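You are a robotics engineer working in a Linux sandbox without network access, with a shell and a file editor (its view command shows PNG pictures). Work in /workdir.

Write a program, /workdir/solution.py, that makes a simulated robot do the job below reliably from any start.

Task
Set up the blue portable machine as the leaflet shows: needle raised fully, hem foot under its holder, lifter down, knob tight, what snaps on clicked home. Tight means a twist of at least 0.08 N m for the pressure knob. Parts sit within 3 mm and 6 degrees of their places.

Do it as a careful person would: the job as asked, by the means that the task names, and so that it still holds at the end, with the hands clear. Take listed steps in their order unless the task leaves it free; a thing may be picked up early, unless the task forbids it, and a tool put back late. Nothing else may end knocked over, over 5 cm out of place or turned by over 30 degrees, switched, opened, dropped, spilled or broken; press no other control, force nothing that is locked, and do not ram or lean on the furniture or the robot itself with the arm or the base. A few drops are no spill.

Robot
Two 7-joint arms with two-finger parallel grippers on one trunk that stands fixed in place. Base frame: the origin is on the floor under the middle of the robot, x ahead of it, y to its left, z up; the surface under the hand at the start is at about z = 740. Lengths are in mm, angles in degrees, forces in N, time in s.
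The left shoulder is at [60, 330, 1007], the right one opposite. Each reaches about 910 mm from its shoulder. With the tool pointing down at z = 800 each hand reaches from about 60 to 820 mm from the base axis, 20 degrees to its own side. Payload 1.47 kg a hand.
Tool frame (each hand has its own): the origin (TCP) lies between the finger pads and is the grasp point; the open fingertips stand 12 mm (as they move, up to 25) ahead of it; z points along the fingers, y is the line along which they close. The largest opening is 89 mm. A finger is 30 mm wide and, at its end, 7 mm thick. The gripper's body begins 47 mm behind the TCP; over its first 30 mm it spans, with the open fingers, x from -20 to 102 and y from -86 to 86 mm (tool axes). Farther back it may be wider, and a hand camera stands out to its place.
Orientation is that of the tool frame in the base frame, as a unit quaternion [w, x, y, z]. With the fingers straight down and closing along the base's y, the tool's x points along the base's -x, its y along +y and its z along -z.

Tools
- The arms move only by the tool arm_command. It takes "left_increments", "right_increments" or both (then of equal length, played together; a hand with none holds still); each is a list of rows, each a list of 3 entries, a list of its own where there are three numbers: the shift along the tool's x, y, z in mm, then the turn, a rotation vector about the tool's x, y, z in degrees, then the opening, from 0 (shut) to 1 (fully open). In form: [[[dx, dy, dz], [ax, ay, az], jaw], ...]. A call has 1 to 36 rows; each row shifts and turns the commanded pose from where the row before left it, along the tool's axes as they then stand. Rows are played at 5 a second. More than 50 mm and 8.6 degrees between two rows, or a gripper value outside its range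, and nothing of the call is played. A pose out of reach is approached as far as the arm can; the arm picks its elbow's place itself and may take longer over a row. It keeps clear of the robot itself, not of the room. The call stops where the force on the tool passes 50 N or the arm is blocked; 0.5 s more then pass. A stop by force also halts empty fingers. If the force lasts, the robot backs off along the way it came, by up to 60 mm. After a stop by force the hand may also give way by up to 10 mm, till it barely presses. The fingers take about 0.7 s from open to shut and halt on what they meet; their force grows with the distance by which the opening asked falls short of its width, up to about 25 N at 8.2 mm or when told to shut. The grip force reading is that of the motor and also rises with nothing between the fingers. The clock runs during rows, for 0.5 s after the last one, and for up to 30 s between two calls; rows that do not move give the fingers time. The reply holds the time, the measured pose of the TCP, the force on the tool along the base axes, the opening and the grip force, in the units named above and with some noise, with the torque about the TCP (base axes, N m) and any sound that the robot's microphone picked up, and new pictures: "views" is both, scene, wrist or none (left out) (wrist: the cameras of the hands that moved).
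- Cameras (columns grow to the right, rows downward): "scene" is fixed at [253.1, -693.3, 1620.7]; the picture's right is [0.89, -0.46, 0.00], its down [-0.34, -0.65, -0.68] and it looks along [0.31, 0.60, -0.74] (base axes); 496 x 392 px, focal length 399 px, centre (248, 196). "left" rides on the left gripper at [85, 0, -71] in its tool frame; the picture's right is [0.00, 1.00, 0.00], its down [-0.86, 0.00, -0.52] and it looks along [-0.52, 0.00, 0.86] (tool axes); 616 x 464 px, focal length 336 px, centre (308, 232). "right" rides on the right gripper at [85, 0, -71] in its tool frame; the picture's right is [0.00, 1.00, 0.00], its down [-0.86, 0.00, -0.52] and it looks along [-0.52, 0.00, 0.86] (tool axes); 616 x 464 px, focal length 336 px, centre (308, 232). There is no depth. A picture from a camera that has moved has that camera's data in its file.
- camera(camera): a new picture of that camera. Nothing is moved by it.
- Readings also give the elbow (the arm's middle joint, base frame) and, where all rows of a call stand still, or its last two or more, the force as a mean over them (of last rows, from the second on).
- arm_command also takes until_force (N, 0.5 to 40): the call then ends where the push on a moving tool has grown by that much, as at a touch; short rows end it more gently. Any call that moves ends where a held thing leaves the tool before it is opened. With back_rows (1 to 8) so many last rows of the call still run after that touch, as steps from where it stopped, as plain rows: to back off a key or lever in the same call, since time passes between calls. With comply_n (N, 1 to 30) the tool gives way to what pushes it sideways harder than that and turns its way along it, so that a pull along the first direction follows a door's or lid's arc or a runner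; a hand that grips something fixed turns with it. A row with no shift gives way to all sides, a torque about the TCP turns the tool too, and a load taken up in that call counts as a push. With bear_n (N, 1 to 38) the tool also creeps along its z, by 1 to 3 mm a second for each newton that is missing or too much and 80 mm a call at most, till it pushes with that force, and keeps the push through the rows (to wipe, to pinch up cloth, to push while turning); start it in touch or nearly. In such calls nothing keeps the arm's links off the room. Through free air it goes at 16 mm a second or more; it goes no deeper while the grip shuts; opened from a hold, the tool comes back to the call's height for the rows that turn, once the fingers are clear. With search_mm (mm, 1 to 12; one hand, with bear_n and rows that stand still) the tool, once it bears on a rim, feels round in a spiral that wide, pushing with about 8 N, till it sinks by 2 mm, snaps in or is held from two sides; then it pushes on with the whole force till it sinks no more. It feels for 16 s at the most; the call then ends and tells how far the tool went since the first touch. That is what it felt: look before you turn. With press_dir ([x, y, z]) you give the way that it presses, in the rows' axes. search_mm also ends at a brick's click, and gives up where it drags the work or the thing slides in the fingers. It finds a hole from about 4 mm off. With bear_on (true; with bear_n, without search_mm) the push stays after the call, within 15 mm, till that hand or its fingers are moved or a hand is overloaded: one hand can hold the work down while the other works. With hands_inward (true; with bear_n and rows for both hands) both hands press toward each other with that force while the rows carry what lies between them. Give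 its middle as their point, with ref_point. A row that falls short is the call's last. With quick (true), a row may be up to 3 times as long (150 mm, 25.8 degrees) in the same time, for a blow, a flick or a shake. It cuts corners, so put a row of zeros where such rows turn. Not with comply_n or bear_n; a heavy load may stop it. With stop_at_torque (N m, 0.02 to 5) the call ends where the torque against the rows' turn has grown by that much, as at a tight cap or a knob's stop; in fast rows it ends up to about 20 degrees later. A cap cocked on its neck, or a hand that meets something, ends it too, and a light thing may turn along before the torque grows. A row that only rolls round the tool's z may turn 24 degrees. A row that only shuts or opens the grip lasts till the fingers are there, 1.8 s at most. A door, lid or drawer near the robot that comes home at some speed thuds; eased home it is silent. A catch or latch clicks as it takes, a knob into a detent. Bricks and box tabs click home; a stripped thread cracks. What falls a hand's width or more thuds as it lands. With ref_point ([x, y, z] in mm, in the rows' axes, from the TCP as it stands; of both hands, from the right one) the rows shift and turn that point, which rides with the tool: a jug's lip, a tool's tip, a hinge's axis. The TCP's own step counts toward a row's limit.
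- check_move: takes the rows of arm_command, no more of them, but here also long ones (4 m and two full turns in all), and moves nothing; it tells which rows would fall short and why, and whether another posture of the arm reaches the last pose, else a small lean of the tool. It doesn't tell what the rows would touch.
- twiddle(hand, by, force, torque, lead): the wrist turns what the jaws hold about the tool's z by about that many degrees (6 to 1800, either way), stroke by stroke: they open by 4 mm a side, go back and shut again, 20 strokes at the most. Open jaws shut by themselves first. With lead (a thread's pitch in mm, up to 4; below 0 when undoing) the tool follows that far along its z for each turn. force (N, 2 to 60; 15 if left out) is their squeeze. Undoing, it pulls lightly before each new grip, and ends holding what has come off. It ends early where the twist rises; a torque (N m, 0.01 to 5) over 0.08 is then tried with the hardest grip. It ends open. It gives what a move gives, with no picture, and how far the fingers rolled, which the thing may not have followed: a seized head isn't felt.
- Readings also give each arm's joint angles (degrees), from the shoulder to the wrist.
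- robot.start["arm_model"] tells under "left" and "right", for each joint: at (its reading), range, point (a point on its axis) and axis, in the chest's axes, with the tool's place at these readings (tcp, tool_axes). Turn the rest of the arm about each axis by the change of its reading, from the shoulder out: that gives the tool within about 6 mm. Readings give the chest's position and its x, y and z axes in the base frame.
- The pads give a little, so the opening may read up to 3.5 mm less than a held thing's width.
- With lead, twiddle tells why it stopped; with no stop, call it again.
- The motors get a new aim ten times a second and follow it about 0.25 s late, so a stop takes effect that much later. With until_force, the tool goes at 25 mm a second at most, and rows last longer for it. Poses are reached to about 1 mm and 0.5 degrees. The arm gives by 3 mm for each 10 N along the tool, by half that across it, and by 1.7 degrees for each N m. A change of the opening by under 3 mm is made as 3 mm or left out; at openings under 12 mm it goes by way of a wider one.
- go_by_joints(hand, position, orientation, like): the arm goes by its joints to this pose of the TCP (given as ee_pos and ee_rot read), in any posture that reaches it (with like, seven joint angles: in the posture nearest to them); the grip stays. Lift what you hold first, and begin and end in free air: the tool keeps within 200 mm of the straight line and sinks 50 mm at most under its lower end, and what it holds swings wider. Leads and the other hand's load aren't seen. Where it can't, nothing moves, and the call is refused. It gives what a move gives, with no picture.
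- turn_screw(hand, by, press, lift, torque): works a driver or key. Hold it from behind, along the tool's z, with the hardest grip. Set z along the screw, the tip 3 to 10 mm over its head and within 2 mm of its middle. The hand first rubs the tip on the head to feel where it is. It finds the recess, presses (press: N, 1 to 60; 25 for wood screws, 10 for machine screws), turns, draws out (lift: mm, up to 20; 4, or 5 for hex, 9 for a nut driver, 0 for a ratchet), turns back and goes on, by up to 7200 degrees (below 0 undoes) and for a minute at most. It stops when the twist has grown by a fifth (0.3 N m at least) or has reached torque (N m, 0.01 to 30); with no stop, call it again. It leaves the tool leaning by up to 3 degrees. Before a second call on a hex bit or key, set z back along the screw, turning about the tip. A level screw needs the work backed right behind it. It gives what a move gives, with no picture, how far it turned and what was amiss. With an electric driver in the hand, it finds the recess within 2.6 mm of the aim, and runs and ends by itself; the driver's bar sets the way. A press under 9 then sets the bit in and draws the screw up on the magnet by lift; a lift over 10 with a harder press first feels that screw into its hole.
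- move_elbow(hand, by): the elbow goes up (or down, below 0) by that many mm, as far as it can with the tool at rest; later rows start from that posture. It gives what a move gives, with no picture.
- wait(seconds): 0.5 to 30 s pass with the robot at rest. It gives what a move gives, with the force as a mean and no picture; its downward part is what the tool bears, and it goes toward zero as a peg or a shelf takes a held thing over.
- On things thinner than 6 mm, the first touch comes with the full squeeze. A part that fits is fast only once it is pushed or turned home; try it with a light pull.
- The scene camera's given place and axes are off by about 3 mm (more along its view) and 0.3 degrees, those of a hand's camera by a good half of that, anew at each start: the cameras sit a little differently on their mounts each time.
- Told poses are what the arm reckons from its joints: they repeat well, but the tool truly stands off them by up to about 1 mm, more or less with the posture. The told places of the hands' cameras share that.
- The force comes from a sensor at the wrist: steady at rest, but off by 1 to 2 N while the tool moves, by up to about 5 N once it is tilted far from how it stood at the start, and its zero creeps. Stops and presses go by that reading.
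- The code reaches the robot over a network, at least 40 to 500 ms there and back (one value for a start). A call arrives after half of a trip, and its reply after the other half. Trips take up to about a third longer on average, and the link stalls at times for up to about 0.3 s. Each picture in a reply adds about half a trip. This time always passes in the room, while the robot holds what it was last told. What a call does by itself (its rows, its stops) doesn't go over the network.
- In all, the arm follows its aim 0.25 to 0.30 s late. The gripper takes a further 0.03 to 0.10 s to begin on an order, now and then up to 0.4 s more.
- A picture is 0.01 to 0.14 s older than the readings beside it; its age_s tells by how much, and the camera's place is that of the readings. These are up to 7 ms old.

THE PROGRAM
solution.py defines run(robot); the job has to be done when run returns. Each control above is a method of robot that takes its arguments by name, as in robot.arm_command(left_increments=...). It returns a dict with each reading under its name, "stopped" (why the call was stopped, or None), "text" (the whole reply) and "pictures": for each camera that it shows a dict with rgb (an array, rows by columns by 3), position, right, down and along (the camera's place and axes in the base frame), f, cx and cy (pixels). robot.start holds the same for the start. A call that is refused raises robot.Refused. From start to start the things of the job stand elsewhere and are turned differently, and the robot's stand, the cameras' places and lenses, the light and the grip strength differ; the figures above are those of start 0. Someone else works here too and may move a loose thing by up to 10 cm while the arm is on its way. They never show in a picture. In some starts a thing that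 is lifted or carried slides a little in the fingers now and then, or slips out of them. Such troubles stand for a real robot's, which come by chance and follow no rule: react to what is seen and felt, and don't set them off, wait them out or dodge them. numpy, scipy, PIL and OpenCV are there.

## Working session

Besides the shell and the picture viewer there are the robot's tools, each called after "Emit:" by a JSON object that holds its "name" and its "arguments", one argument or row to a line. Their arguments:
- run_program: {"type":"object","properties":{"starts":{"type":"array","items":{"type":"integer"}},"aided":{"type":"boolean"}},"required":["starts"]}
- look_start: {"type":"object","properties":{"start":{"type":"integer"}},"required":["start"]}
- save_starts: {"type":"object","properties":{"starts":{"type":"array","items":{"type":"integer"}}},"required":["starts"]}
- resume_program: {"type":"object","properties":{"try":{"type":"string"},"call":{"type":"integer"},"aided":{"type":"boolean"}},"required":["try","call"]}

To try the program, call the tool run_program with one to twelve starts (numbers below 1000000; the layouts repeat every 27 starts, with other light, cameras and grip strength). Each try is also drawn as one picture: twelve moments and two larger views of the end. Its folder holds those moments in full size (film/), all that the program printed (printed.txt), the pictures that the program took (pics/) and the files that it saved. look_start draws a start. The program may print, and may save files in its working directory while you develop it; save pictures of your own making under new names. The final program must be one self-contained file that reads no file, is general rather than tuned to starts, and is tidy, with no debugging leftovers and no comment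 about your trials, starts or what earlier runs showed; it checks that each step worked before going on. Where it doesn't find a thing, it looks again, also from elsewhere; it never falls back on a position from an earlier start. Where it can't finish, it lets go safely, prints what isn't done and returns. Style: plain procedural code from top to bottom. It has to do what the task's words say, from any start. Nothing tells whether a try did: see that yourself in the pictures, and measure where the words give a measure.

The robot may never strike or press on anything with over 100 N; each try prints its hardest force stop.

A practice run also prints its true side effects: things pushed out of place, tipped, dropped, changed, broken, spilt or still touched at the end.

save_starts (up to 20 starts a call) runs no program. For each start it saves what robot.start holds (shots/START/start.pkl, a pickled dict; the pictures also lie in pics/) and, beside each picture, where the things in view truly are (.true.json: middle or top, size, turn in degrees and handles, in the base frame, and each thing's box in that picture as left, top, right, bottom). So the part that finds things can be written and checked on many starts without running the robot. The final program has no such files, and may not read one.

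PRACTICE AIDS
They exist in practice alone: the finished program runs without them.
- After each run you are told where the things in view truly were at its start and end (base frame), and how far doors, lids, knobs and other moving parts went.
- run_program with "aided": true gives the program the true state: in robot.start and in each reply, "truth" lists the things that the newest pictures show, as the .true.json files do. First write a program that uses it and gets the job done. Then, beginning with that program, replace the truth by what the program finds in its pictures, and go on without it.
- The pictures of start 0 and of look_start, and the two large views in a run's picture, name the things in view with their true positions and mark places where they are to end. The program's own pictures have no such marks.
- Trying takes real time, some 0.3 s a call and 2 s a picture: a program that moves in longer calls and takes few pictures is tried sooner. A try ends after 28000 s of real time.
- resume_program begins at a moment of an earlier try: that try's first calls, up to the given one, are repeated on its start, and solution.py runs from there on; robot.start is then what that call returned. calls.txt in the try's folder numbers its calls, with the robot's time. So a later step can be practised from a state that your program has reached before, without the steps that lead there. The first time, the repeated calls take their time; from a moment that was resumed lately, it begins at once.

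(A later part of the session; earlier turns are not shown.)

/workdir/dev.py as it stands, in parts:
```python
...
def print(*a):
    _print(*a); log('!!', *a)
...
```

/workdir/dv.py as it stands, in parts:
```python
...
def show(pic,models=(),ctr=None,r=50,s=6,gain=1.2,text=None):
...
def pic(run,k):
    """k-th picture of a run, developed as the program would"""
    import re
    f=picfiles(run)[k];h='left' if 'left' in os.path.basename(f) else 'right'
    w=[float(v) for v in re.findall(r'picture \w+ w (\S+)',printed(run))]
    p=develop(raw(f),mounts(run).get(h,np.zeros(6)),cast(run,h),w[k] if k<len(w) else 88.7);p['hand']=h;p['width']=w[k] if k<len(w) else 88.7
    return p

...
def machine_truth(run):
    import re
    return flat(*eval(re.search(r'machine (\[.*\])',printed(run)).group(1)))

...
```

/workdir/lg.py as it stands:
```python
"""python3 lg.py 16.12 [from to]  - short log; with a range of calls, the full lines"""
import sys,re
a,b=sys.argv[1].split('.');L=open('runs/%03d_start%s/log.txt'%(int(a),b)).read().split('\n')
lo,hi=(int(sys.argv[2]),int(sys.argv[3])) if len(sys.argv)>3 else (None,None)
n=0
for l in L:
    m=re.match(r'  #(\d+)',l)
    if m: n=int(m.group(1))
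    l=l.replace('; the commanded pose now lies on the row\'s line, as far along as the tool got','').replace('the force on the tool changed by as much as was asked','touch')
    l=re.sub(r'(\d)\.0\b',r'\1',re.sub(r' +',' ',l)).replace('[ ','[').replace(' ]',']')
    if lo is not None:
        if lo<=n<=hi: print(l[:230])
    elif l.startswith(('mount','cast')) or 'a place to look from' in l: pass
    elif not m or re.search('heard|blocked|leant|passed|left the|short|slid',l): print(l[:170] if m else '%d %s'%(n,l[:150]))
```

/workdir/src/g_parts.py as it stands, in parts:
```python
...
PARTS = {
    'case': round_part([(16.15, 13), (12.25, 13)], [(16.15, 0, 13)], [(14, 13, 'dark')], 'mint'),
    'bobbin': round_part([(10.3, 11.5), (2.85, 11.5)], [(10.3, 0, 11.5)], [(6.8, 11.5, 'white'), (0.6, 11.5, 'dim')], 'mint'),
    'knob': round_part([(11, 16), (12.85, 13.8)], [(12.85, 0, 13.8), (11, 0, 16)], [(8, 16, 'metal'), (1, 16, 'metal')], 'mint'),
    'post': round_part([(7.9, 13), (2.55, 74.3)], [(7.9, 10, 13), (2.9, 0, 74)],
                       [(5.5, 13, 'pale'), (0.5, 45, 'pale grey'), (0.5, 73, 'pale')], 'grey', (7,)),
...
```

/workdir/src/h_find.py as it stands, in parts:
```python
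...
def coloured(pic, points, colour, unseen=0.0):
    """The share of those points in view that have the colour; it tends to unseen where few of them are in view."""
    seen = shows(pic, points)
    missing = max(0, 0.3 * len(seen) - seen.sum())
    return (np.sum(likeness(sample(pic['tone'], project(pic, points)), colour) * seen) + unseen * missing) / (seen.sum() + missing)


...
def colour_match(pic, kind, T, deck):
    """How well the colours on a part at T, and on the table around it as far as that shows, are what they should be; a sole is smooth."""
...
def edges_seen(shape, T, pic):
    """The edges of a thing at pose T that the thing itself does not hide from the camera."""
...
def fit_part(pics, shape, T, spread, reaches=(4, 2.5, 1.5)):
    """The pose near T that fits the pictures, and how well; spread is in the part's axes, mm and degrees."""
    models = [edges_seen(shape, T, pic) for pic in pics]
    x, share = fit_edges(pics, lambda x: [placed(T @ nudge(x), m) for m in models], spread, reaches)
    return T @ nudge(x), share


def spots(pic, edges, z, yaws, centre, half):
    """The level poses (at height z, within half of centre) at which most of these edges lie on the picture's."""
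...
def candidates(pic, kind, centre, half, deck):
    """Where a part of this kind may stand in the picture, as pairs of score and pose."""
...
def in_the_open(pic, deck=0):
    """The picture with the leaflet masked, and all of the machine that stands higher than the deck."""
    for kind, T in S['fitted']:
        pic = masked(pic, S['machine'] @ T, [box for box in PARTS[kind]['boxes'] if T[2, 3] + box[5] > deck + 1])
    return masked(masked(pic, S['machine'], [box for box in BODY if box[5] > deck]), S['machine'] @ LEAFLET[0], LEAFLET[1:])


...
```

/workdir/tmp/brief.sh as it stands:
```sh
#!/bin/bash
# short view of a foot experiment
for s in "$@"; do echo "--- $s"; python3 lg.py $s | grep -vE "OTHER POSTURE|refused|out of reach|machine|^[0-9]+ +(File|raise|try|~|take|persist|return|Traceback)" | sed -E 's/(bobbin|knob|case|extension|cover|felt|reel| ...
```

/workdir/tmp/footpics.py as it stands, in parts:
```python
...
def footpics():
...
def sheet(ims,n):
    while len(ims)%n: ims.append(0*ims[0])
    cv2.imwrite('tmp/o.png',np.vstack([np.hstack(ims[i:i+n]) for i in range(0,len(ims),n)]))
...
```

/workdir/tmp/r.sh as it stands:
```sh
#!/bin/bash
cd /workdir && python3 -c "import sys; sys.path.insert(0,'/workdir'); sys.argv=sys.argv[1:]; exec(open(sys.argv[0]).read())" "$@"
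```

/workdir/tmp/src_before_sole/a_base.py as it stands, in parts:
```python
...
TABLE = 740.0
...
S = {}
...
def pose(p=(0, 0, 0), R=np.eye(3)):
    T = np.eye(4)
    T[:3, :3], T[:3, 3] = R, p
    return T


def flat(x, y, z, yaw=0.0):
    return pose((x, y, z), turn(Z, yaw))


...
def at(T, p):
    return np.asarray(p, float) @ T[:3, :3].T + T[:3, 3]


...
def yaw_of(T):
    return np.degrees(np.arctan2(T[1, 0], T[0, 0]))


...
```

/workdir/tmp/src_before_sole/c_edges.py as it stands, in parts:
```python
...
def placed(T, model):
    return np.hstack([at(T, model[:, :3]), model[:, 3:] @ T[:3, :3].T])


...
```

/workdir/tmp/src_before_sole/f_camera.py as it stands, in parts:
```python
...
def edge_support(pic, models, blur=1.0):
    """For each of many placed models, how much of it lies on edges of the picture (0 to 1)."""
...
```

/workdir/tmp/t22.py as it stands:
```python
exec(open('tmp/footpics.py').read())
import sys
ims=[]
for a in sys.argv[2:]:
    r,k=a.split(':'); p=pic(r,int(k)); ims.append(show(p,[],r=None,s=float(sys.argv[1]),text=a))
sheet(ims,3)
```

```bash
cd /workdir; tmp/brief.sh 53.65 | cut -c1-200 | tail -40; cat src/d_move.py
```

```text
98 locate cover [411.4 365.1 740. 0. -0. 7.2] 0.85 
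107 begin_at the place of the hook cover 0.2s ('right', 'cost 45', 'head 0 lean 51', 
109 held moved [0.7 0.2 0. -0. -0. -0.1] 0.91
109 marks [0.5 0.4 0.2 0.1] 0.87 M [592.8 35.3 740.2] 0.02
112 held moved [0.8 0.2 -0.1 0. 0. -0.1] 0.95
115  height 6.6
117  height 0.6
117  height 0.6
120 begin_at the place of the hook cover 0.2s ('right', 'cost 41', 'head 0 lean 51', 
122 inspect [0.6 -0.1 2.4 -0.8 -1.4 -0.2] 0.94
 #125 t221 r [583.1 35.8 829.] F [0.2 -1.3 3.9] tz -0.02 w 0 until_force=28 heard: snap | stopped in row 14 (right hand): touch
127 pressed 28 0.5
127 begin_at the place of the hook cover 0.2s ('right', 'cost 41', 'head 0 lean 51', 
129 inspect [0.2 0. 1.1 0.2 1. -0.] 0.94
129 fitted hook cover [0.2 0. 0.5 0.2 1. -0.] clicks 1
129 ===== fit bed extension call 129 t 225 cpu 37
132 begin_at the bed extension 0.3s ('right', 'cost 96', 'head 72 lean 39', 
134 locate extension [443.5 -145. 740. 0. -0. 72.6] 0.93 
137 locate extension [443.5 -144.8 740. 0. -0. 72.6] 0.87 
 #148 t258 r [481.6 -149.6 962.5] F [0.5 -0.2 0.8] tz 0.03 w 1.9 travel stopped (right hand): the held thing left the tool
148 begin_at the place of the bed extension 0.6s stopped (right hand): the held thing left the tool
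148 !! Trying again: stopped (right hand): the held thing left the tool
152 begin_at the bed extension 11.7s no arm reaches the bed extension
152 !! Trying again: no arm reaches the bed extension
152 begin_at the bed extension 10.5s no arm reaches the bed extension
152 !! Trying again: no arm reaches the bed extension
152 begin_at the bed extension 10.7s no arm reaches the bed extension
152 !! Trying again: no arm reaches the bed extension
152 begin_at the bed extension 11.7s no arm reaches the bed extension
152 !! Trying again: no arm reaches the bed extension
152 begin_at the bed extension 11.1s no arm reaches the bed extension
152 !! Trying again: no arm reaches the bed extension
152 begin_at the bed extension 11.0s no arm reaches the bed extension
152 !! Trying again: no arm reaches the bed extension
152 begin_at the bed extension 11.7s no arm reaches the bed extension
152 !! Trying again: no arm reaches the bed extension
152 begin_at the bed extension 10.4s no arm reaches the bed extension
152 !! Giving up: no arm reaches the bed extension. Not done: bed extension, empty bobbin, pressure knob, left spool post, right s
153 ===== END t 296 cpu 139
153 

# ---------------------------------------------------------------- moving

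def note(reply):
    for hand in HANDS:
        if hand + '_ee_pos' in reply:
            w, x, y, z = reply[hand + '_ee_rot']
            S[hand].update(T=pose(reply[hand + '_ee_pos'], Rotation.from_quat([x, y, z, w]).as_matrix()),
                           joints=np.array(reply[hand + '_joint angles'], float),
                           force=np.array(reply[hand + '_ft_force'], float),
                           torque=np.array(reply[hand + '_ft_torque'], float),
                           width=float(reply[hand + '_grip_width']))
    sounds = ' '.join(reply['text'].split('heard:')[1:])
    S['clicks'] += any(word in sounds for word in ('click', 'snap', 'pop'))
    return reply


def here(hand):
    return S[hand]['T']


def other(hand):
    return HANDS[hand == 'left']


def play(hand, rows, **options):
    """Play rows of shift and turn with the opening that the hand was last told."""
    rows = [[list(map(float, r[:3])), list(map(float, r[3:])), float(S[hand]['jaw'] / WIDEST)] for r in rows]
    for k in range(0, len(rows), 36):
        reply = note(S['robot'].arm_command(**{hand + '_increments': rows[k:k + 36]}, **options))
        if reply['stopped']:
            break
    return reply


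def glide(hand, *way, step=20.0, degrees=6.0, rest=0, **options):
    """Take the tool straight through these poses; step is the length of a row."""
    rows, last = [], here(hand)
    for T in way:
        for P in between(last, T, step, degrees):
            D, last = inv(last) @ P, P
            rows.append(np.r_[D[:3, 3], rotvec(D[:3, :3])])
    return play(hand, rows + [np.zeros(6)] * rest, **options)


def upset(hand, stopped):
    """The trouble that a stop in free air means; a posture in which the arm met something is shunned from then on."""
    if 'blocked' in stopped or 'leant on' in stopped:
        S['sore'].append(S[hand]['joints'])
    return Trouble(stopped) if 'held thing' in stopped else Moved(stopped)


def go(hand, *way, **options):
    """Glide through free air."""
    reply = glide(hand, *way, **options)
    stopped = reply['stopped'] or ('leant on' in reply['text'] and 'the arm leant on something')
    if not stopped and np.linalg.norm(here(hand)[:3, 3] - way[-1][:3, 3]) > 3:
        stopped = glide(hand, way[-1], step=5, rest=1, until_force=6)['stopped']
    if stopped:
        raise upset(hand, stopped)


def settle(hand, T, loose=0 * X):
    """Bring the tool, which is close by, to T within a few tenths of a millimetre, unless something resists.

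    Along the direction loose, and in its turn, it then need not be as exact."""
    idle = S[hand]['force']
    for _ in range(8 if loose.any() else 5):
        D = inv(here(hand)) @ T
        miss, off = np.r_[D[:3, 3], rotvec(D[:3, :3])], T[:3, 3] - here(hand)[:3, 3]
        error = np.abs(np.r_[off - 0.6 * (off @ loose) * loose, 0.5 * miss[3:]]).max()
        if not 0.35 < error < 3.5 or np.linalg.norm(S[hand]['force'] - idle) > 2.5:
            return
        play(hand, [0.6 * miss, np.zeros(6)])


def feel(hand, T, force, step=3.0):
    """Glide to T or until the push has grown by the force, and end without pushing; tells whether it has."""
    stopped = glide(hand, T, step=step, degrees=3, until_force=force)['stopped']
    if stopped and 'force on the tool' not in stopped:
        raise upset(hand, stopped)
    short = here(hand)[:3, 3] - T[:3, 3]
    if not stopped and np.linalg.norm(short) > 2:
        glide(hand, shifted(here(hand), short), step=8)
    return bool(stopped)


def feel_round(hand):
    """Bear on a rim and feel round for the way in, then ease off."""
    down = (-Z @ here(hand)[:3, :3]).tolist()
    play(hand, [np.zeros(6)] * 6, bear_n=10, press_dir=down, search_mm=4)
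    play(hand, [np.zeros(6)] * 5, bear_n=1, press_dir=down)


def lift(hand, by, step=12.0):
    go(hand, shifted(here(hand), by * Z), step=step)


def jaws(hand, width):
    S[hand]['jaw'] = min(width, WIDEST)
    play(hand, [np.zeros(6)] * 2)
    return S[hand]['width']


# ---------------------------------------------------------------- planning

def load_balls(hand):
    """What the hand holds, as balls in the tool's frame."""
    held = S[hand]['held']
    if not held:
        return []
    x, y, z = PARTS[held['kind']]['size']
    r = min(x, y, max(z / 2, 7))
    spread = [np.linspace(r - half, half - r, int(half / r + 0.9)) if half > r else [0] for half in (x, y, z / 2)]
    centres = at(inv(held['G']), [(a, b, c + z / 2) for a in spread[0] for b in spread[1] for c in spread[2]])
    return np.c_[centres, np.full(len(centres), r * 1.15)]


def clearances(hand, joints, blocks, width, load=()):
    """For rows of joint angles, the arm's balls and each one's distance from the blocks and from the other arm at rest."""
    centres, radii = arm_balls(hand, joints, width, load)
    theirs, their_radii = arm_balls(other(hand), S[other(hand)]['rest'], WIDEST)
    away = np.linalg.norm(centres[:, :, None] - theirs[0, FINGERS::2], axis=-1) - their_radii[FINGERS::2]
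    return centres, np.minimum(gaps(centres, radii, blocks), away.min(2) - radii - 30)


def hand_room(way, width, blocks, fingers):
    """The least distance of the hand from the blocks at these poses; with fingers, of those too, leaving out table and trays."""
    balls = hand_balls(width)
    centres = np.array([at(T, balls[:, :3]) for T in way])
    room = gaps(centres[:, FINGERS:], balls[FINGERS:, 3], blocks).min()
    return min(room, 3 + gaps(centres[:, :FINGERS], balls[:FINGERS, 3], blocks[1 + len(S['trays']):]).min()) if fingers else room


def way_strain(hand, joints, way, blocks):
    """For rows of joint angles at the first pose of a way, how awkward its worst point is."""
    worst = 0
    for T in [way[0]] + [P for A, B in zip(way, way[1:]) for P in between(A, B, 50, 20)]:
        joints, miss = follow(hand, joints, T)
        gap = clearances(hand, joints, blocks, 0)[1][:, -ARM:]
        tight = np.interp(gap.min(1), (0, 12, 35), (450, 35, 0)) + 8 * np.maximum(0, 35 - gap[:, -3:].min(1))
        sore = 400 * np.any([np.abs(joints - q).max(1) < 20 for q in S['sore']], 0)
        worst = np.maximum(worst, strain(hand, joints) + NEVER * ((miss > 1.5) | (gap.min(1) < 0)) + tight + sore)
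    return worst


def best_posture(hand, way, blocks):
    """The posture at the first pose from which the arm best follows the others, and how awkward that is."""
    start = postures(hand, way[0])
    if not len(start):
        return None, np.inf
    cost = strain(hand, start) + 0.04 * np.abs(start - S[hand]['joints']).sum(1)
    cost += 0.15 * max(0, -way[-1][1, 3] * np.sign(SHOULDER[hand][1]))
    cost += 3 * np.maximum(0, 10 - clearances(hand, start, blocks, 0)[1][:, -ARM:].min(1))
    keep = np.argsort(cost)[:90:2]
    cost = 0.5 * cost[keep] + way_strain(hand, start[keep], way, blocks)
    return start[keep][cost.argmin()], cost.min()


def choose(options, fingers=True):
    """The best of the options with its posture, or None if none will do.

    Each is a dict with hand, way, width and cost, and maybe a last test, the room (margin) that the hand needs,
    the thing that it reaches for, and the opening (gape) with which it looks from the first pose."""
    best, blocks = None, {}
    queue = [(option['cost'], k, False) for k, option in enumerate(options)]
    heapq.heapify(queue)
    while queue and queue[0][0] < (best['cost'] - 15 if best else NEVER):
        cost, k, has_room = heapq.heappop(queue)
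        option = options[k]
        hand, way, thing = option['hand'], option['way'], option.get('thing')
        if id(thing) not in blocks:
            blocks[id(thing)] = obstacles(thing)
        if has_room:
            joints, more = best_posture(hand, way, blocks[id(thing)])
            if cost + more < (best['cost'] if best else NEVER) and option.get('test', lambda option: True)(option):
                best = dict(option, joints=joints, cost=cost + more)
        else:
            room = hand_room(way, option['width'], blocks[id(thing)], fingers)
            room = min(room, hand_room(way[:1], option['gape'], blocks[id(thing)], True)) if 'gape' in option else room
            heapq.heappush(queue, (cost + 5 * max(0, 15 - room) + NEVER * (room < option.get('margin', 2)), k, True))
    return best


def stepping_stones(hand, joints):
    """Postures above and behind this one."""
    T, out = tool_pose(hand, joints), []
    inward = unit((SHOULDER[hand] - T[:3, 3]) * (1, 1, 0))
    for up, back in ((40, 0), (40, 90), (90, 0), (150, 60), (260, 60), (1120 - T[2, 3], 0), (1130 - T[2, 3], 170)):
        q = joints[None]
        for P in between(T, shifted(T, up * Z + back * inward), 40, 15):
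            q, miss = follow(hand, q, P)
        if miss[0] < 2:
            out.append(q[0])
    return out


def bow(hand, a, b):
    """How far a point ahead of the tool strays from a straight line when the joints go evenly from a to b."""
    arm = links(hand, np.linspace(a, b, 13))
    points = arm['p'] + 80 * arm['R'][:, :, 2]
    return np.linalg.norm(points - np.linspace(points[0], points[-1], 13), axis=1).max()


def find_route(hand, goal, barred):
    """Postures that lead to the goal with the arm clear all the way, without the barred legs; None if there are none."""
    blocks, width, load, now = obstacles(), S[hand]['width'], load_balls(hand), S[hand]['joints']
    ends, room = clearances(hand, np.array([now, goal]), blocks, width, load)

    def clear(a, b):
        if any(min(np.abs(np.r_[a, b] - leg).max(), np.abs(np.r_[b, a] - leg).max()) < 3 for leg in barred):
            return False
        joints = np.linspace(a, b, int(np.abs(b - a).max() / 2) + 3)
        if bow(hand, a, b) > 300:
            return False
        centres, gap = clearances(hand, joints, blocks, width, load)
        need = np.min([room[k] - 3 + 0.08 * np.linalg.norm(centres - ends[k], axis=-1) for k in (0, 1)], 0)
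        return bool(np.all(gap > np.minimum(need, 25)))

    if clear(now, goal):
        return [goal]
    home = S[hand]['rest']
    trees = [[now]], [[goal]]
    hints = [stepping_stones(hand, q) + [home] for q in (now, goal)]
    for n in range(2000):
        near, far = trees[n % 2], trees[1 - n % 2]
        base = near[CHANCE.integers(len(near))][-1]
        q = base + CHANCE.normal(size=7) * CHANCE.choice([2, 6, 20]) + CHANCE.uniform(0, 0.3) ** 2 * 3 * (home - base)
        q = hints[n % 2].pop(0) if hints[n % 2] else q
        path = min(near, key=lambda path: np.linalg.norm(path[-1] - q))
        if strain(hand, q[None])[0] < NEVER and clear(path[-1], q):
            near.append(path + [q])
            for rest in sorted(far, key=lambda path: np.linalg.norm(path[-1] - q))[:2]:
                if clear(q, rest[-1]):
                    stones, route = (near[-1] + rest[::-1])[::1 - 2 * (n % 2)], []
                    while len(stones) > 1:
                        stones = stones[next(k for k in range(len(stones) - 1, 0, -1) if k == 1 or clear(stones[0], stones[k])):]
                        route.append(stones[0])
                    return route
    return None


def take_leg(hand, goal):
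    """Go evenly by the joints to a posture; tells whether the arm got there.

    With a load the robot takes only ways that are nearly straight, so the leg is cut into short ones,
    and the tool is led along those that it will not take."""
    start = S[hand]['joints']
    stray, swing = (25, 45) if S[hand]['held'] else (120, 360)
    stops = np.linspace(start, goal, int(max(np.sqrt(bow(hand, start, goal) / stray), np.abs(goal - start).max() / swing)) + 2)
    for last, joints in zip(stops, stops[1:]):
        T = tool_pose(hand, joints)
        x, y, z, w = Rotation.from_matrix(T[:3, :3]).as_quat()
        try:
            reply = note(S['robot'].go_by_joints(hand=hand, position=T[:3, 3].tolist(), orientation=[w, x, y, z], like=joints.tolist()))
            if reply['stopped']:
                raise upset(hand, reply['stopped'])
        except S['robot'].Refused:
            if not S[hand]['held']:
                return False
            go(hand, *[tool_pose(hand, q) for q in np.linspace(last, joints, 4)[1:]], rest=1)
        arm, wanted = links(hand, S[hand]['joints']), links(hand, joints)
        if np.linalg.norm(arm['elbow'] - wanted['elbow']) > 90 or np.linalg.norm(arm['p'] - wanted['p']) > 10:
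            return False
    return True


def travel(hand, goal):
    """Go to a posture by a clear route; tells whether that worked."""
    barred, S[hand]['way'] = [], None
    for _ in range(4):
        route = find_route(hand, goal, barred)
        if route is None:
            break
        for joints in route:
            start = S[hand]['joints']
            if not take_leg(hand, joints):
                barred += [np.r_[start, joints], np.r_[S[hand]['joints'], joints]]
                break
        else:
            return True
    return False


def park(hand):
    if np.abs(S[hand]['joints'] - S[hand]['rest']).max() > 15 and not travel(hand, S[hand]['rest']):
        raise Trouble('the %s arm does not get back to its rest' % hand)


def ready(plan):
    """Whether the tool is at the plan's first pose, in a posture that is about as good as the planned one."""
    hand, way = plan['hand'], plan['way']
    now, planned = way_strain(hand, np.array([S[hand]['joints'], plan['joints']]), way, obstacles(plan.get('thing')))
    return np.all(np.abs(here(hand) - way[0]) < (0.05, 0.05, 0.05, 10)) and now < planned + 120


def begin_at(options, what, fingers=True):
    """Go to the first pose of the best option that the robot will go to, and give that option.

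    After setbacks the choice is left more to chance, so that the same way is not tried over and over."""
    options = [dict(o, cost=o['cost'] + CHANCE.uniform(0, 40 * min(S['setbacks'], 4))) for o in options]
    for _ in range(4):
        plan = choose(options, fingers)
        if plan is None:
            break
        hand, first = plan['hand'], plan['way'][0]
        park(other(hand))
        if plan.get('gape', WIDEST) < S[hand]['jaw']:
            jaws(hand, plan['gape'])
        if not ready(plan):
            travel(hand, plan['joints'])
        if ready(plan):
            if plan.get('gape', 0) > S[hand]['jaw']:
                jaws(hand, plan['gape'])
            S[hand]['way'] = plan['way']
            return plan
        options = [o for o in options if o['hand'] != hand or np.any(np.abs(o['way'][0] - first) > (0.2, 0.2, 0.2, 30))]
    raise Trouble('no arm reaches ' + what)


def back_out(hand):
    """Leave the last place of work by the way on which the tool came; what is stuck there is let go."""
    way, S[hand]['way'] = S[hand]['way'], None
    if way and len(way) > 1 and np.linalg.norm(here(hand)[:3, 3] - way[0][:3, 3]) > 10:
        if not S[hand]['held'] and S[hand]['jaw'] == 0 and S[hand]['width'] > 2:
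            jaws(hand, S[hand]['width'] + 10)
        if glide(hand, way[1], step=5, degrees=3, until_force=10)['stopped'] and holding(hand):
            jaws(hand, S[hand]['width'] + 7)
            S[hand]['held'] = None
            glide(hand, way[1], step=5, degrees=3, until_force=10)
        glide(hand, way[0], step=5, degrees=3, until_force=10)
```

```bash
cd /workdir; python3 lg.py 53.59 149 171 | cut -c1-260 | head -60; ls -d runs/*start5 runs/*start32; grep -h "extension" runs/053_start59/log.txt | head -8 | cut -c1-400
```

```text
 #149 P25 picture left w 12
inspect [0.1 -0.1 1. 0.3 0.8 0.] 0.96
fitted hook cover [0.1 -0.1 -0.1 0.3 0.8 0.] clicks 1
===== fit bed extension call 149 t 215 cpu 42
 #150 t226 l [541.5 210.3 1016.3] F [0. -0.2 0.2] tz -0.00 w 12 travel 
 #151 t228 l [440.1 313.5 1130.3] F [0. -0.4 0.7] tz 0.01 w 12 
 #152 t231 r [763.8 -184.3 1118.] F [-0.4 0.3 0.1] tz 0.02 w 28 travel 
 #153 t232 r [761.1 -249.4 870.4] F [-0.5 -0.7 0.1] tz -0.00 w 28 
 #154 t234 r [761.2 -249.5 870.6] F [0. -0.3 -0.1] tz 0.00 w 88.8 
begin_at the bed extension 8.9s ('right', 'cost 851', 'head -6 lean 0', [-10, 66, 49, 40, -44, 85, 26])
 #155 t234 r [761.2 -249.5 870.6] F [0. -0.3 -0.1] tz 0.00 w 88.8 
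 #156 P26 picture right w 88.8
notice 1.9s extension(827,-267,739|-16 0.51)
!! Trying again: the bed extension is not where it was seen
 #157 t238 r [759.4 -246.5 957.5] F [0. -0.4 0.4] tz 0.01 w 88.8 travel 
 #158 t241 r [825. -281. 1000.3] F [-0.3 -0.1 0.5] tz -0.00 w 88.8 
 #159 t242 r [802.6 -291.6 836.] F [-0.6 0.4 1.] tz -0.03 w 88.8 
begin_at a place to look from 0.4s ('right', 'cost 147', 'head 45 lean 31', [-4, 50, 3, 74, 33, 39, -70])
 #160 t243 r [802.4 -292.4 835.5] F [-0.5 -0.2 0.7] tz -0.00 w 88.8 
 #161 P27 picture right w 88.8
notice 2.0s extension(807,-261,739|163 0.91)
 #162 t255 r [788.5 -355.6 924.] F [-0.1 0.1 0.7] tz -0.00 w 88.8 travel 
 #163 t257 r [714.9 -637.6 838.3] F [0. 0.5 0.] tz -0.00 w 88.8 
 #164 t260 r [796. -354.2 915.7] F [-0.1 0. 0.4] tz -0.01 w 88.8 
 #165 t262 r [752. -355.4 1091.4] F [-0.1 0.4 0.5] tz 0.01 w 88.8 
 #166 t263 r [762.7 -248.2 866.9] F [-0.3 -0.6 0.5] tz -0.02 w 88.8 
begin_at the bed extension 8.9s ('right', 'cost 966', 'head -26 lean 0', [-8, 67, 45, 38, -40, 85, 45])
 #167 t264 r [763.3 -246.8 867.5] F [-0.1 -0.2 -0.1] tz -0.00 w 88.8 
 #168 P28 picture right w 88.8
notice 1.6s extension(832,-269,739|163 0.60)
!! Trying again: the bed extension is not where it was seen
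begin_at the bed extension 8.8s no arm reaches the bed extension
!! Trying again: no arm reaches the bed extension
begin_at the bed extension 9.0s no arm reaches the bed extension
!! Trying again: no arm reaches the bed extension
begin_at the bed extension 8.7s no arm reaches the bed extension
!! Trying again: no arm reaches the bed extension
begin_at the bed extension 8.6s no arm reaches the bed extension
!! Trying again: no arm reaches the bed extension
begin_at the bed extension 9.2s no arm reaches the bed extension
!! Trying again: no arm reaches the bed extension
begin_at the bed extension 9.5s no arm reaches the bed extension
!! Trying again: no arm reaches the bed extension
begin_at the bed extension 8.6s no arm reaches the bed extension
!! Giving up: no arm reaches the bed extension. Not done: bed extension, empty bobbin, pressure knob, left spool post, right spool post, left felt, right felt, red reel, yellow reel, left spool cap, right spool cap, needle, hem fo
 #169 t297 r [640.1 -215.2 1367.7] F [-0.1 0.7 -0.3] tz 0.01 w 88.8 travel 
 OTHER POSTURE [5, 6, 17, 64, -29, 70, 22] [19, -57, -13, 92, -17, 55, -1] [-32, -47, -12, 90, 44, 64, -37]
 #170 t300 r [257.4 -448.7 1593.7] F [0. 0.8 0.4] tz -0.00 w 88.8 
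 #171 t302 r [440.1 -314.2 1129.9] F [-0.3 0.1 0.] tz -0.01 w 88.8 
===== END t 302 cpu 131

runs/013_start5
runs/032_start5
runs/033_start5
runs/034_start5
runs/046_start32
notice 7.3s bobbin(586,169,744|0 0.99 ) extension(807,-260,740|163 0.98) cover(480,355,741|125 0.89) reel(598,-461,744|0 0.87 yellow) reel(571,-402,745|0 0.87 red) case(596,241,741|0 0.84) cap(514,-427,746|0 0.82) cap(542,-483,749|0 0.80) bobbin(526,169,744|0 0.78 ) felt(458,-456,750|0 0.71) knob(638,152,743|0 0.64) foot(519,239,755|-3 0.63) post(788,45,746|0 0.47)
notice 5.7s post(645,-424,747|0 0.90) reel(597,-463,745|0 0.89 yellow) post(625,-379,746|0 0.85) reel(571,-404,746|0 0.87 red) cap(515,-430,748|0 0.82) cap(542,-487,750|0 0.80) felt(457,-456,749|0 0.72) felt(484,-515,751|0 0.64) extension(805,-263,742|163 0.98)
===== fit bed extension call 149 t 215 cpu 42
begin_at the bed extension 8.9s ('right', 'cost 851', 'head -6 lean 0', [-10.0, 66.0, 49.0, 40.0, -44.0, 85.0, 26.0])
notice 1.9s extension(827,-267,739|-16 0.51)
!! Trying again: the bed extension is not where it was seen
notice 2.0s extension(807,-261,739|163 0.91)
begin_at the bed extension 8.9s ('right', 'cost 966', 'head -26 lean 0', [-8.0, 67.0, 45.0, 38.0, -40.0, 85.0, 45.0])
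```

```bash
cd /workdir; tmp/r.sh tmp/t22.py 0.8 53.59:26 53.59:27 53.59:28 ; grep -h "begin_at the bed ext" -A3 runs/046_start32/log.txt runs/034_start5/log.txt runs/033_start5/log.txt | cut -c1-200; python3 lg.py 53.65 148 153 | cut -c1-300 | head -20
```

```text
begin_at the bed extension 6.9s ('right', 'cost 860', 'head -7 lean 0', [-9.0, 65.0, 45.0, 41.0, -40.0, 84.0, 26.0])
  #156 t228 r [ 760.8 -249.6  869.2] F [-0.2  0.1  0.2] tz -0.01 w 88.9  
  #157 P23 picture right w 88.9
notice 1.4s extension(808,-261,739|163 0.97)
--
begin_at the bed extension 0.2s ('right', 'cost 91', 'head -40 lean 40', [55.0, 16.0, 8.0, 112.0, -44.0, 70.0, 126.0])
  #185 t271 r [406.7  31.9 903.2] F [-0.3  0.1  0.2] tz 0.01 w 88.9  
  #186 P26 picture right w 88.9
notice 1.2s extension(461,-14,740|-41 0.97)
--
begin_at the bed extension 1.1s no arm reaches the bed extension
!! Trying again: no arm reaches the bed extension
begin_at the bed extension 1.1s no arm reaches the bed extension
!! Trying again: no arm reaches the bed extension
begin_at the bed extension 1.1s no arm reaches the bed extension
!! Trying again: no arm reaches the bed extension
begin_at the bed extension 1.1s no arm reaches the bed extension
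!! Trying again: no arm reaches the bed extension
begin_at the bed extension 1.1s no arm reaches the bed extension
!! Trying again: no arm reaches the bed extension
begin_at the bed extension 1.1s no arm reaches the bed extension
!! Trying again: no arm reaches the bed extension
begin_at the bed extension 1.1s no arm reaches the bed extension
!! Trying again: no arm reaches the bed extension
begin_at the bed extension 1.1s no arm reaches the bed extension
!! Trying again: no arm reaches the bed extension
begin_at the bed extension 1.1s no arm reaches the bed extension
!! Giving up: no arm reaches the bed extension. Not done: bed extension, empty bobbin, pressure knob, left spool post, right spool post, left felt, right felt, red reel, yellow reel, left spool cap, r
  #150 t255 l [451.9  18.1 894.5] F [-0.6 -0.6  0.4] tz -0.03 w 12.1 travel 
  #151 t257 l [ 543.8   40.9 1084.1] F [-0.4 -0.5  0.5] tz -0.03 w 12.1  
 #148 t258 r [481.6 -149.6 962.5] F [0.5 -0.2 0.8] tz 0.03 w 1.9 travel stopped (right hand): the held thing left the tool
begin_at the place of the bed extension 0.6s stopped (right hand): the held thing left the tool; the commanded pose is now the measured one
!! Trying again: stopped (right hand): the held thing left the tool; the commanded pose is now the measured one
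 #149 t260 r [446.2 -149.5 935.7] F [0.7 0.3 0.5] tz 0.00 w 0 travel 
 #150 t262 r [446. -149.8 935.7] F [0.8 0.5 0.2] tz -0.00 w 88.8 
begin_at a place to look from 0.1s ('right', 'cost 87', 'head 0 lean 31', [26, -20, 1, 153, -36, 24, 58])
 #151 t263 r [446. -149.8 935.7] F [0.5 0.3 0.3] tz 0.00 w 88.8 
 #152 P24 picture right w 88.8
notice 7.2s felt(537,-336,748|0 0.88) felt(506,-393,749|0 0.85) cap(590,-361,747|0 0.80) extension(516,-144,739|95 0.75) extension(549,-104,738|5 0.44)
begin_at the bed extension 11.7s no arm reaches the bed extension
!! Trying again: no arm reaches the bed extension
begin_at the bed extension 10.5s no arm reaches the bed extension
!! Trying again: no arm reaches the bed extension
begin_at the bed extension 10.7s no arm reaches the bed extension
!! Trying again: no arm reaches the bed extension
begin_at the bed extension 11.7s no arm reaches the bed extension
!! Trying again: no arm reaches the bed extension
begin_at the bed extension 11.1s no arm reaches the bed extension
!! Trying again: no arm reaches the bed extension
begin_at the bed extension 11.0s no arm reaches the bed extension
```

View /workdir/tmp/o.png

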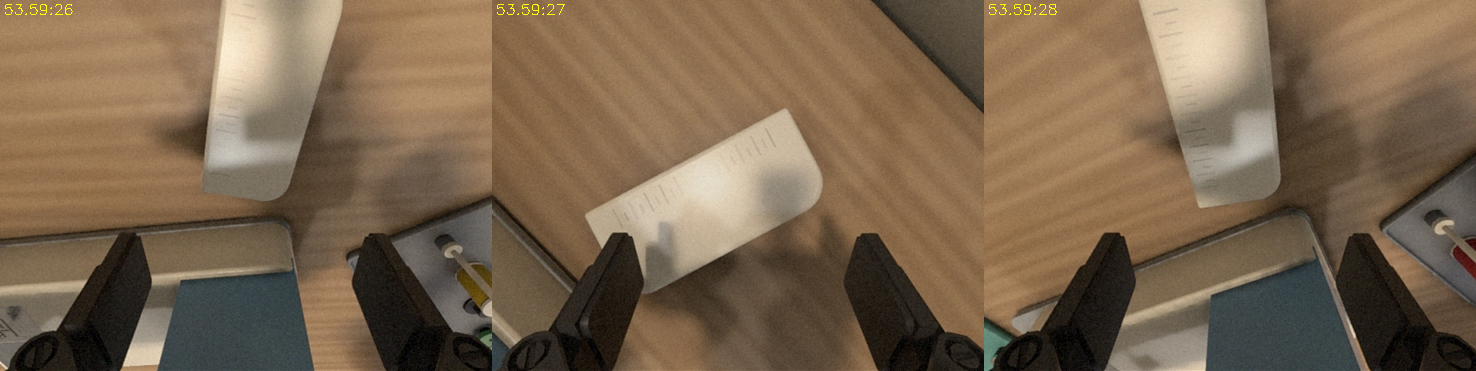

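```bash
cd /workdir; cat tmp/t63.py | head -40; cat src/b_arm.py | sed -n 70,146p; for r in 40 41 42 43 44 45 46 47 53; do python3 sm.py $r 2>/dev/null | awk -v r=$r '/^--/{s=$2} /left the (tool|fingers)/{print r"."s, $0}' | cut -c1-170; done
```

```text
exec(open('tmp/footpics.py').read())
import time
def setup(r):
    M=machine_truth(r)
    S.update(machine=M,room=pose(M[:3,3]),things=[],trays=[],fitted=[],placed=[],lost=None,sore=[],missed=[],setbacks=0)
def cands(r,k):
    p=pic(r,k); c=on_level(p,p['centre'],TABLE); p=in_the_open(p)
    return {kind:sorted([(round(s,2),T[:3,3].round().tolist()) for s,T in candidates(p,kind,c,260,0) if s>0.35],reverse=True)[:3] for kind in FEET}
for r,ks in (('50.73',(10,11,14,15,26,27)),('46.46',(102,103)),('50.46',(10,11))):
    setup(r)
    for k in ks: print(r,k,cands(r,k))
for d in sorted(glob.glob('runs/04[67]_*')):
    r='%d.%s'%(int(d[5:8]),d.split('start')[1]); setup(r)
    for k in range(2,6):
        c=cands(r,k)
        if c['sole'] or c['foot']: print(r,k,c)


def between(A, B, step, degrees):
    """Poses along the straight way from A to B, with B and without A."""
    rv = rotvec(A[:3, :3].T @ B[:3, :3])
    d = B[:3, 3] - A[:3, 3]
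    n = int(max(np.linalg.norm(d) / step, np.linalg.norm(rv) / degrees)) + 1
    return [shifted(A @ nudge(np.r_[0, 0, 0, rv * k / n]), d * k / n) for k in range(1, n + 1)]


def follow(hand, joints, T):
    """The least change of the joints that takes the tool to a nearby pose, and what it then misses by."""
    for _ in range(3):
        arm = links(hand, joints)
        miss = np.c_[T[:3, 3] - arm['p'], 200 * np.radians(rotvec(T[:3, :3] @ arm['R'].transpose(0, 2, 1)))]
        J = np.concatenate([np.cross(arm['axes'], arm['p'][:, None] - arm['pivots']), 200 * arm['axes']], 2)
        step = J @ np.linalg.solve(J.transpose(0, 2, 1) @ J + 4 * np.eye(6), miss[..., None])
        joints = joints + np.clip(np.degrees(step[..., 0]), -25, 25)
    return joints, np.linalg.norm(miss, axis=1)


def tip_depth(width):
    """How far the fingertips stand ahead of the tool's origin at this opening."""
    return np.sqrt(55.0 ** 2 - (width / 2 - 8.9) ** 2) - 30.0


def hand_balls(width):
    """The hand as balls (x, y, z, radius) in the tool's frame; the first ones are the fingers."""
    w, tip = width / 2, tip_depth(width)
    half = [(x, w + 4, tip - 4, 4) for x in (-11, 0, 11)]
    half += [(x, w + 6, tip - z, 6) for x in (-9, 9) for z in (14, 26)]
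    half += [(x, w + 10, tip - 42, 11) for x in (-7, 7)]
    half += [(0, w + 26, tip - 56, 17), (0, w + 30, tip - 72, 17), (0, 28, -75, 29), (0, 18, -115, 39)]
    balls = [(x, s * y, z, r) for x, y, z, r in half for s in (1, -1)]
    balls += [(-42, y, z, 17) for y in (-18, 18) for z in (-93, -112)]
    return np.array(balls + [(87, 0, -81, 24), (58, 0, -108, 18), (0, 0, -160, 44), (0, 0, -205, 48), (0, 0, -245, 52)])


def arm_balls(hand, joints, width, load=()):
    """Centres of the balls of hand, load and arm for rows of joint angles, and their radii."""
    arm = links(hand, joints)
    tool = np.vstack([np.reshape(load, (-1, 4)), hand_balls(width)])
    centres = [np.einsum('nij,kj->nki', arm['R'], tool[:, :3]) + arm['p'][:, None]]
    forward, bulge = arm['axes'][:, 4] * SENSE[hand][4], arm['axes'][:, 5] * np.sign(SHOULDER[hand][1])
    centres += [(arm['wrist'] - back * forward + aside * bulge)[:, None] for back, aside, _ in FOREARM] + [arm['elbow'][:, None]]
    return np.concatenate(centres, 1), np.r_[tool[:, 3], FOREARM[:, 2], 92]


def block(T, x0, x1, y0, y1, z0, z1):
    return inv(T @ flat((x0 + x1) / 2, (y0 + y1) / 2, (z0 + z1) / 2)), vec(x1 - x0, y1 - y0, z1 - z0) / 2


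def gaps(centres, radii, blocks):
    """Each ball's distance from the nearest block."""
    gap = np.full(centres.shape[:-1], 500.0)
    for back, half in blocks:
        d = np.abs(at(back, centres)) - half
        gap = np.minimum(gap, np.linalg.norm(np.maximum(d, 0), axis=-1) + np.minimum(d.max(-1), 0))
    return gap - radii


def strain(hand, joints):
    """How awkward postures are.

    They are so near the joints' ends, stretched out, folded up, with the wrist straight or by the other shoulder, or the elbow low or aside."""
    arm = links(hand, joints)
    spare = np.minimum(joints - LOW, HIGH - joints)
    cost = np.sum(np.maximum(0, 25 - spare) ** 2, 1) * 0.2 + NEVER * (spare.min(1) < 3) + 0.15 * np.maximum(0, 20 - np.abs(joints[:, 5])) ** 2
    upper, span = arm['elbow'] - SHOULDER[hand], arm['wrist'] - SHOULDER[hand]
    length = np.linalg.norm(span, axis=1)
    cost += 0.08 * np.maximum(0, length - 610) ** 2 + 0.02 * np.maximum(0, 300 - length) ** 2 + NEVER * ((length > 646) | (length < 205))
    cost += 10 * np.maximum(0, 195 - np.linalg.norm(arm['wrist'] - SHOULDER[other(hand)], axis=1))
    side = np.cross(span, Z)
    cost += 0.15 * np.abs(np.sum(upper * side, 1)) / (np.linalg.norm(side, axis=1) + 1)
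    cost += 0.3 * np.maximum(0, 60 - upper[:, 2]) + np.maximum(0, np.abs(joints[:, 0]) - 90)
    return cost + 0.15 * (np.abs(joints[:, 2]) + 0.5 * np.abs(joints[:, 4]))

43.47   hook cover 16 t 27 | 0 no arm reaches a place to look from | 29 noroute | 37  the left wrist leant on something, up to 17 N | stopped in row 4 (left hand): t | 38
44.20   hook cover 15 t 30 | 0 noroute | 41 moved [-6.5 0. 0.2 -0.6 -0. 0.2] 0.91 | 43  heard: thud | stopped (left hand): the held thing left the tool | 43 regrip | 43 s
45.49   left spool post 427 t 759 | 468 stopped in row 3 (right hand): the held thing left the tool
46.40   bobbin case 24 t 57 | 42  heard: thud | stopped (left hand): the held thing left the tool | 42 stopped (left hand): the held thing left the tool
46.41   bed extension 150 t 205 | 178 regrip | 180 the part has left the fingers
46.46   hem foot 707 t 1044 | 728 regrip | 750 regrip | 774 regrip | 797 the hem foot cannot be gripped as it has to be | 804 regrip | 835  travel heard: thud | stopped (
47.73   hem foot 726 t 1165 | 747 regrip | 747 stopped (left hand): the held thing left the tool | 776  heard: thud | stopped (left hand): the held thing left the tool | 
53.65   bed extension 129 t 225 | 148 stopped (right hand): the held thing left the tool | 152 no arm reaches the bed extension | 152 no arm reaches the bed extension | 1
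53.69   hem foot 758 t 1121 | 777 regrip | 805  heard: thud | stopped (left hand): the held thing left the tool | 805 stopped (left hand): the held thing left the tool | 
53.72   bed extension 166 t 246 | 186 stopped (right hand): the held thing left the tool | 210 stopped in row 8 (left hand): the held thing left the tool
```

```bash
cd /workdir; cat > tmp/t71.py <<'E'
exec(open('tmp/footpics.py').read())
def setup(r):
    M=machine_truth(r)
    S.update(machine=M,room=pose(M[:3,3]),things=[],trays=[],fitted=[],placed=[],lost=None,sore=[],missed=[],setbacks=0)
ims=[]
for r,k in (('53.59',26),('53.59',28),('46.32',23)):
    setup(r); p=in_the_open(pic(r,k)); T=flat(807,-261,740,163); sh=PARTS['extension']
    print(r,k,[(round(s,2),T[:3,3].round().tolist(),round(yaw_of(T))) for s,T in candidates(p,'extension',T[:3,3],130,0)])
    main = sh['edges'][np.abs(sh['edges'][:, 2] - sh['level']) < 1.9]
    pl=spots(p,main,TABLE+sh['level'],sh['yaws'],T[:3,3],130)
    print([(P[:2,3].round().tolist(),round(yaw_of(P))) for P in pl[:8]])
    print('true', colour_match(p,'extension',T,0), [round(coloured(p,at(T,q[:,:3]),c),2) for q,c in sh['patches']], fit_part([p],sh,T,(3,3,5,.1,.1,5),(5,3,2,1.5))[1], edge_support(p,placed(T,edges_seen(sh,T,p))))
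    im=show(p,[placed(T,sh['edges'])],r=None,s=0.8); im[cv2.resize(p['hidden'],im.shape[1::-1])>0]//=2; ims.append(im)
sheet(ims,3)
E
tmp/r.sh tmp/t71.py; cat src/c_edges.py
```

```text
53.59 26 [(np.float64(0.44), [808.0, -261.0, 740.0], 163), (np.float64(0.41), [808.0, -261.0, 740.0], -17), (np.float64(0.32), [799.0, -258.0, 740.0], 163), (np.float64(0.34), [799.0, -258.0, 740.0], -17), (np.float64(0.52), [829.0, -268.0, 740.0], 163), (np.float64(0.49), [829.0, -268.0, 739.0], -17), (np.float64(0.44), [849.0, -274.0, 739.0], 163), (np.float64(0.44), [848.0, -274.0, 739.0], -17)]
[([808.0, -261.0], 164), ([798.0, -258.0], 164), ([828.0, -268.0], 164), ([849.0, -274.0], 164), ([794.0, -315.0], 164), ([747.0, -241.0], 160), ([642.0, -390.0], 24), ([662.0, -433.0], 36)]
true 0.5941922155033177 [np.float64(0.47), np.float64(0.48), np.float64(0.94)] 0.8987341772151899 0.6110569
53.59 28 [(np.float64(0.45), [808.0, -262.0, 739.0], 163), (np.float64(0.37), [808.0, -262.0, 739.0], -17), (np.float64(0.33), [799.0, -259.0, 739.0], 163), (np.float64(0.3), [799.0, -260.0, 739.0], -17), (np.float64(0.6), [833.0, -270.0, 740.0], 163), (np.float64(0.5), [835.0, -270.0, 740.0], -17), (np.float64(0.39), [847.0, -274.0, 739.0], 163), (np.float64(0.4), [847.0, -274.0, 739.0], -17)]
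[([808.0, -262.0], 164), ([798.0, -260.0], 164), ([834.0, -270.0], 164), ([849.0, -274.0], 164), ([783.0, -218.0], 76), ([757.0, -245.0], 160), ([634.0, -374.0], 24), ([640.0, -371.0], 24)]
true 0.5617731212090128 [np.float64(0.42), np.float64(0.51), np.float64(0.95)] 0.925 0.42599565
46.32 23 [(np.float64(0.61), [808.0, -261.0, 739.0], 163), (np.float64(0.56), [808.0, -261.0, 739.0], -17), (np.float64(0.56), [824.0, -266.0, 739.0], 163), (np.float64(0.56), [827.0, -267.0, 739.0], -17), (np.float64(0.32), [787.0, -255.0, 739.0], 163), (np.float64(0.32), [788.0, -255.0, 739.0], -17), (np.float64(0.52), [846.0, -273.0, 739.0], 163), (np.float64(0.52), [846.0, -273.0, 739.0], -17)]
[([808.0, -261.0], 164), ([826.0, -267.0], 164), ([787.0, -255.0], 164), ([846.0, -272.0], 164), ([794.0, -315.0], 164), ([667.0, -431.0], 36), ([642.0, -390.0], 24), ([778.0, -217.0], 84)]
true 0.779751571030947 [np.float64(0.55), np.float64(0.57), np.float64(0.98)] 0.9113924050632911 0.6598203

# ---------------------------------------------------------------- edge models in pictures

def project(pic, points):
    c = (np.asarray(points, float) - pic['T'][:3, 3]) @ pic['T'][:3, :3]
    return c[..., :2] / np.maximum(c[..., 2:], 1) * pic['f'] + pic['centre']


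def on_level(pic, uv, z):
    """Where the rays through these pixels meet the level z."""
    uv = (np.asarray(uv, float) - pic['centre']) / pic['f']
    d = np.concatenate([uv, np.ones(uv.shape[:-1] + (1,))], -1) @ pic['T'][:3, :3].T
    return pic['T'][:3, 3] + d * ((z - pic['T'][2, 3]) / np.minimum(d[..., 2:], -1e-3))


def sample(image, uv, how=cv2.INTER_LINEAR):
    uv = np.asarray(uv, np.float32)
    n = uv.size // 2
    grid = np.resize(uv.reshape(-1, 2), (-(-n // 512) * 512, 2)).reshape(-1, 512, 2)
    out = cv2.remap(image, grid, None, how, borderMode=cv2.BORDER_REPLICATE)
    return out.reshape((-1,) + image.shape[2:])[:n].reshape(uv.shape[:-1] + image.shape[2:])


def shows(pic, points):
    """Which points lie in the picture and are not masked."""
    uv = project(pic, points)
    inside = np.all((uv > 3) & (uv < np.array(pic['rgb'].shape[1::-1]) - 4), -1)
    return inside & (sample(pic['hidden'], uv, cv2.INTER_NEAREST) == 0)


def arc(centre, r, n=36, start=0, end=360, u=X, v=Y):
    """Edge points on a circle; each row holds a point and the edge's direction there."""
    a = np.radians(start + (np.arange(n) + 0.5) * (end - start) / n)[:, None]
    return np.hstack([centre + r * (np.cos(a) * u + np.sin(a) * v), np.cos(a) * v - np.sin(a) * u])


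def line(a, b, n=10):
    a, b = np.array(a, float), np.array(b, float)
    return np.hstack([a + (b - a) * (np.arange(n)[:, None] + 1) / (n + 1), np.tile(unit(b - a), (n, 1))])


def outline(corners, gap=3.0):
    ends = zip(corners, list(corners[1:]) + [corners[0]])
    return np.vstack([line(a, b, max(1, int(np.linalg.norm(np.subtract(a, b)) / gap))) for a, b in ends])


def rectangle(x0, x1, y0, y1, z, gap=3.0):
    return outline([(x0, y0, z), (x1, y0, z), (x1, y1, z), (x0, y1, z)], gap)


def placed(T, model):
    return np.hstack([at(T, model[:, :3]), model[:, 3:] @ T[:3, :3].T])


def across(pic, model):
    """Pixels of a model's points, and the picture's directions along and across the edge."""
    uv = project(pic, model[..., :3])
    along = project(pic, model[..., :3] + 0.1 * model[..., 3:]) - uv
    along /= np.linalg.norm(along, axis=-1, keepdims=True) + 1e-9
    return uv, along, along[..., ::-1] * (-1, 1)


def nearest_edges(pic, model, reach):
    """For each model point the best edge within reach (pixels): its place, normal and strength."""
    uv, along, normal = across(pic, model)
    s = np.arange(-reach - 1, reach + 1.01, 0.25)
    grid = uv[:, None] + normal[:, None] * s[:, None]
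    profile = sum(sample(pic['soft'], grid + k * along[:, None], cv2.INTER_CUBIC) for k in (-1, 0, 1)) / 3
    step = np.linalg.norm(profile[:, 4:] - profile[:, :-4], axis=2)
    s = s[2:-2]
    peak = (step[:, 1:-1] >= step[:, :-2]) & (step[:, 1:-1] >= step[:, 2:])
    score = peak * np.sqrt(step[:, 1:-1]) * np.exp(-0.5 * (s[1:-1] / reach) ** 2)
    rows, i = np.arange(len(uv)), score.argmax(1) + 1
    a, b, c = step[rows, i - 1], step[rows, i], step[rows, i + 1]
    offset = s[i] + np.clip(0.125 * (a - c) / np.minimum(a - 2 * b + c, -1e-6), -0.25, 0.25)
    shade = np.linalg.norm(profile[rows, i + 2], axis=1)
    return uv + normal * offset[:, None], normal, (score.max(1) > 0) * b / np.sqrt(shade + 30)


def fit_edges(pics, models, spread, reaches=(4, 2.5, 1.5), start=None):
    """Fit parameters, each expected within its spread of zero, so that models(x) lie on the pictures' edges.

    Gives the parameters and the share of the visible model points that found their edge."""
    spread = np.array(spread, float)
    x = np.zeros(len(spread)) if start is None else np.array(start, float)
    for reach in reaches:
        found, visible = [], 0
        for pic, model in zip(pics, models(x)):
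            uv, normal, strength = nearest_edges(pic, model, reach)
            seen = shows(pic, model[:, :3])
            found.append((uv, normal, seen & (strength > 0.35)))
            visible += seen.sum()

        def misses(x):
            return np.concatenate([np.sum((project(pic, model[ok, :3]) - uv[ok]) * normal[ok], 1)
                                   for pic, model, (uv, normal, ok) in zip(pics, models(x), found)])

        for _ in range(3):
            miss = misses(x)
            J = np.array([(misses(x + d * 0.01) - miss) / 0.01 for d in np.eye(len(x))]).T
            weight = 1 / (1 + (miss / max(0.4, reach / 4)) ** 2)
            x = x - np.linalg.solve(J.T * weight @ J + np.diag(spread ** -2.0), J.T @ (weight * miss) + x / spread ** 2)
    return x, np.sum(np.abs(misses(x)) < 0.8) / max(visible, 12)
```

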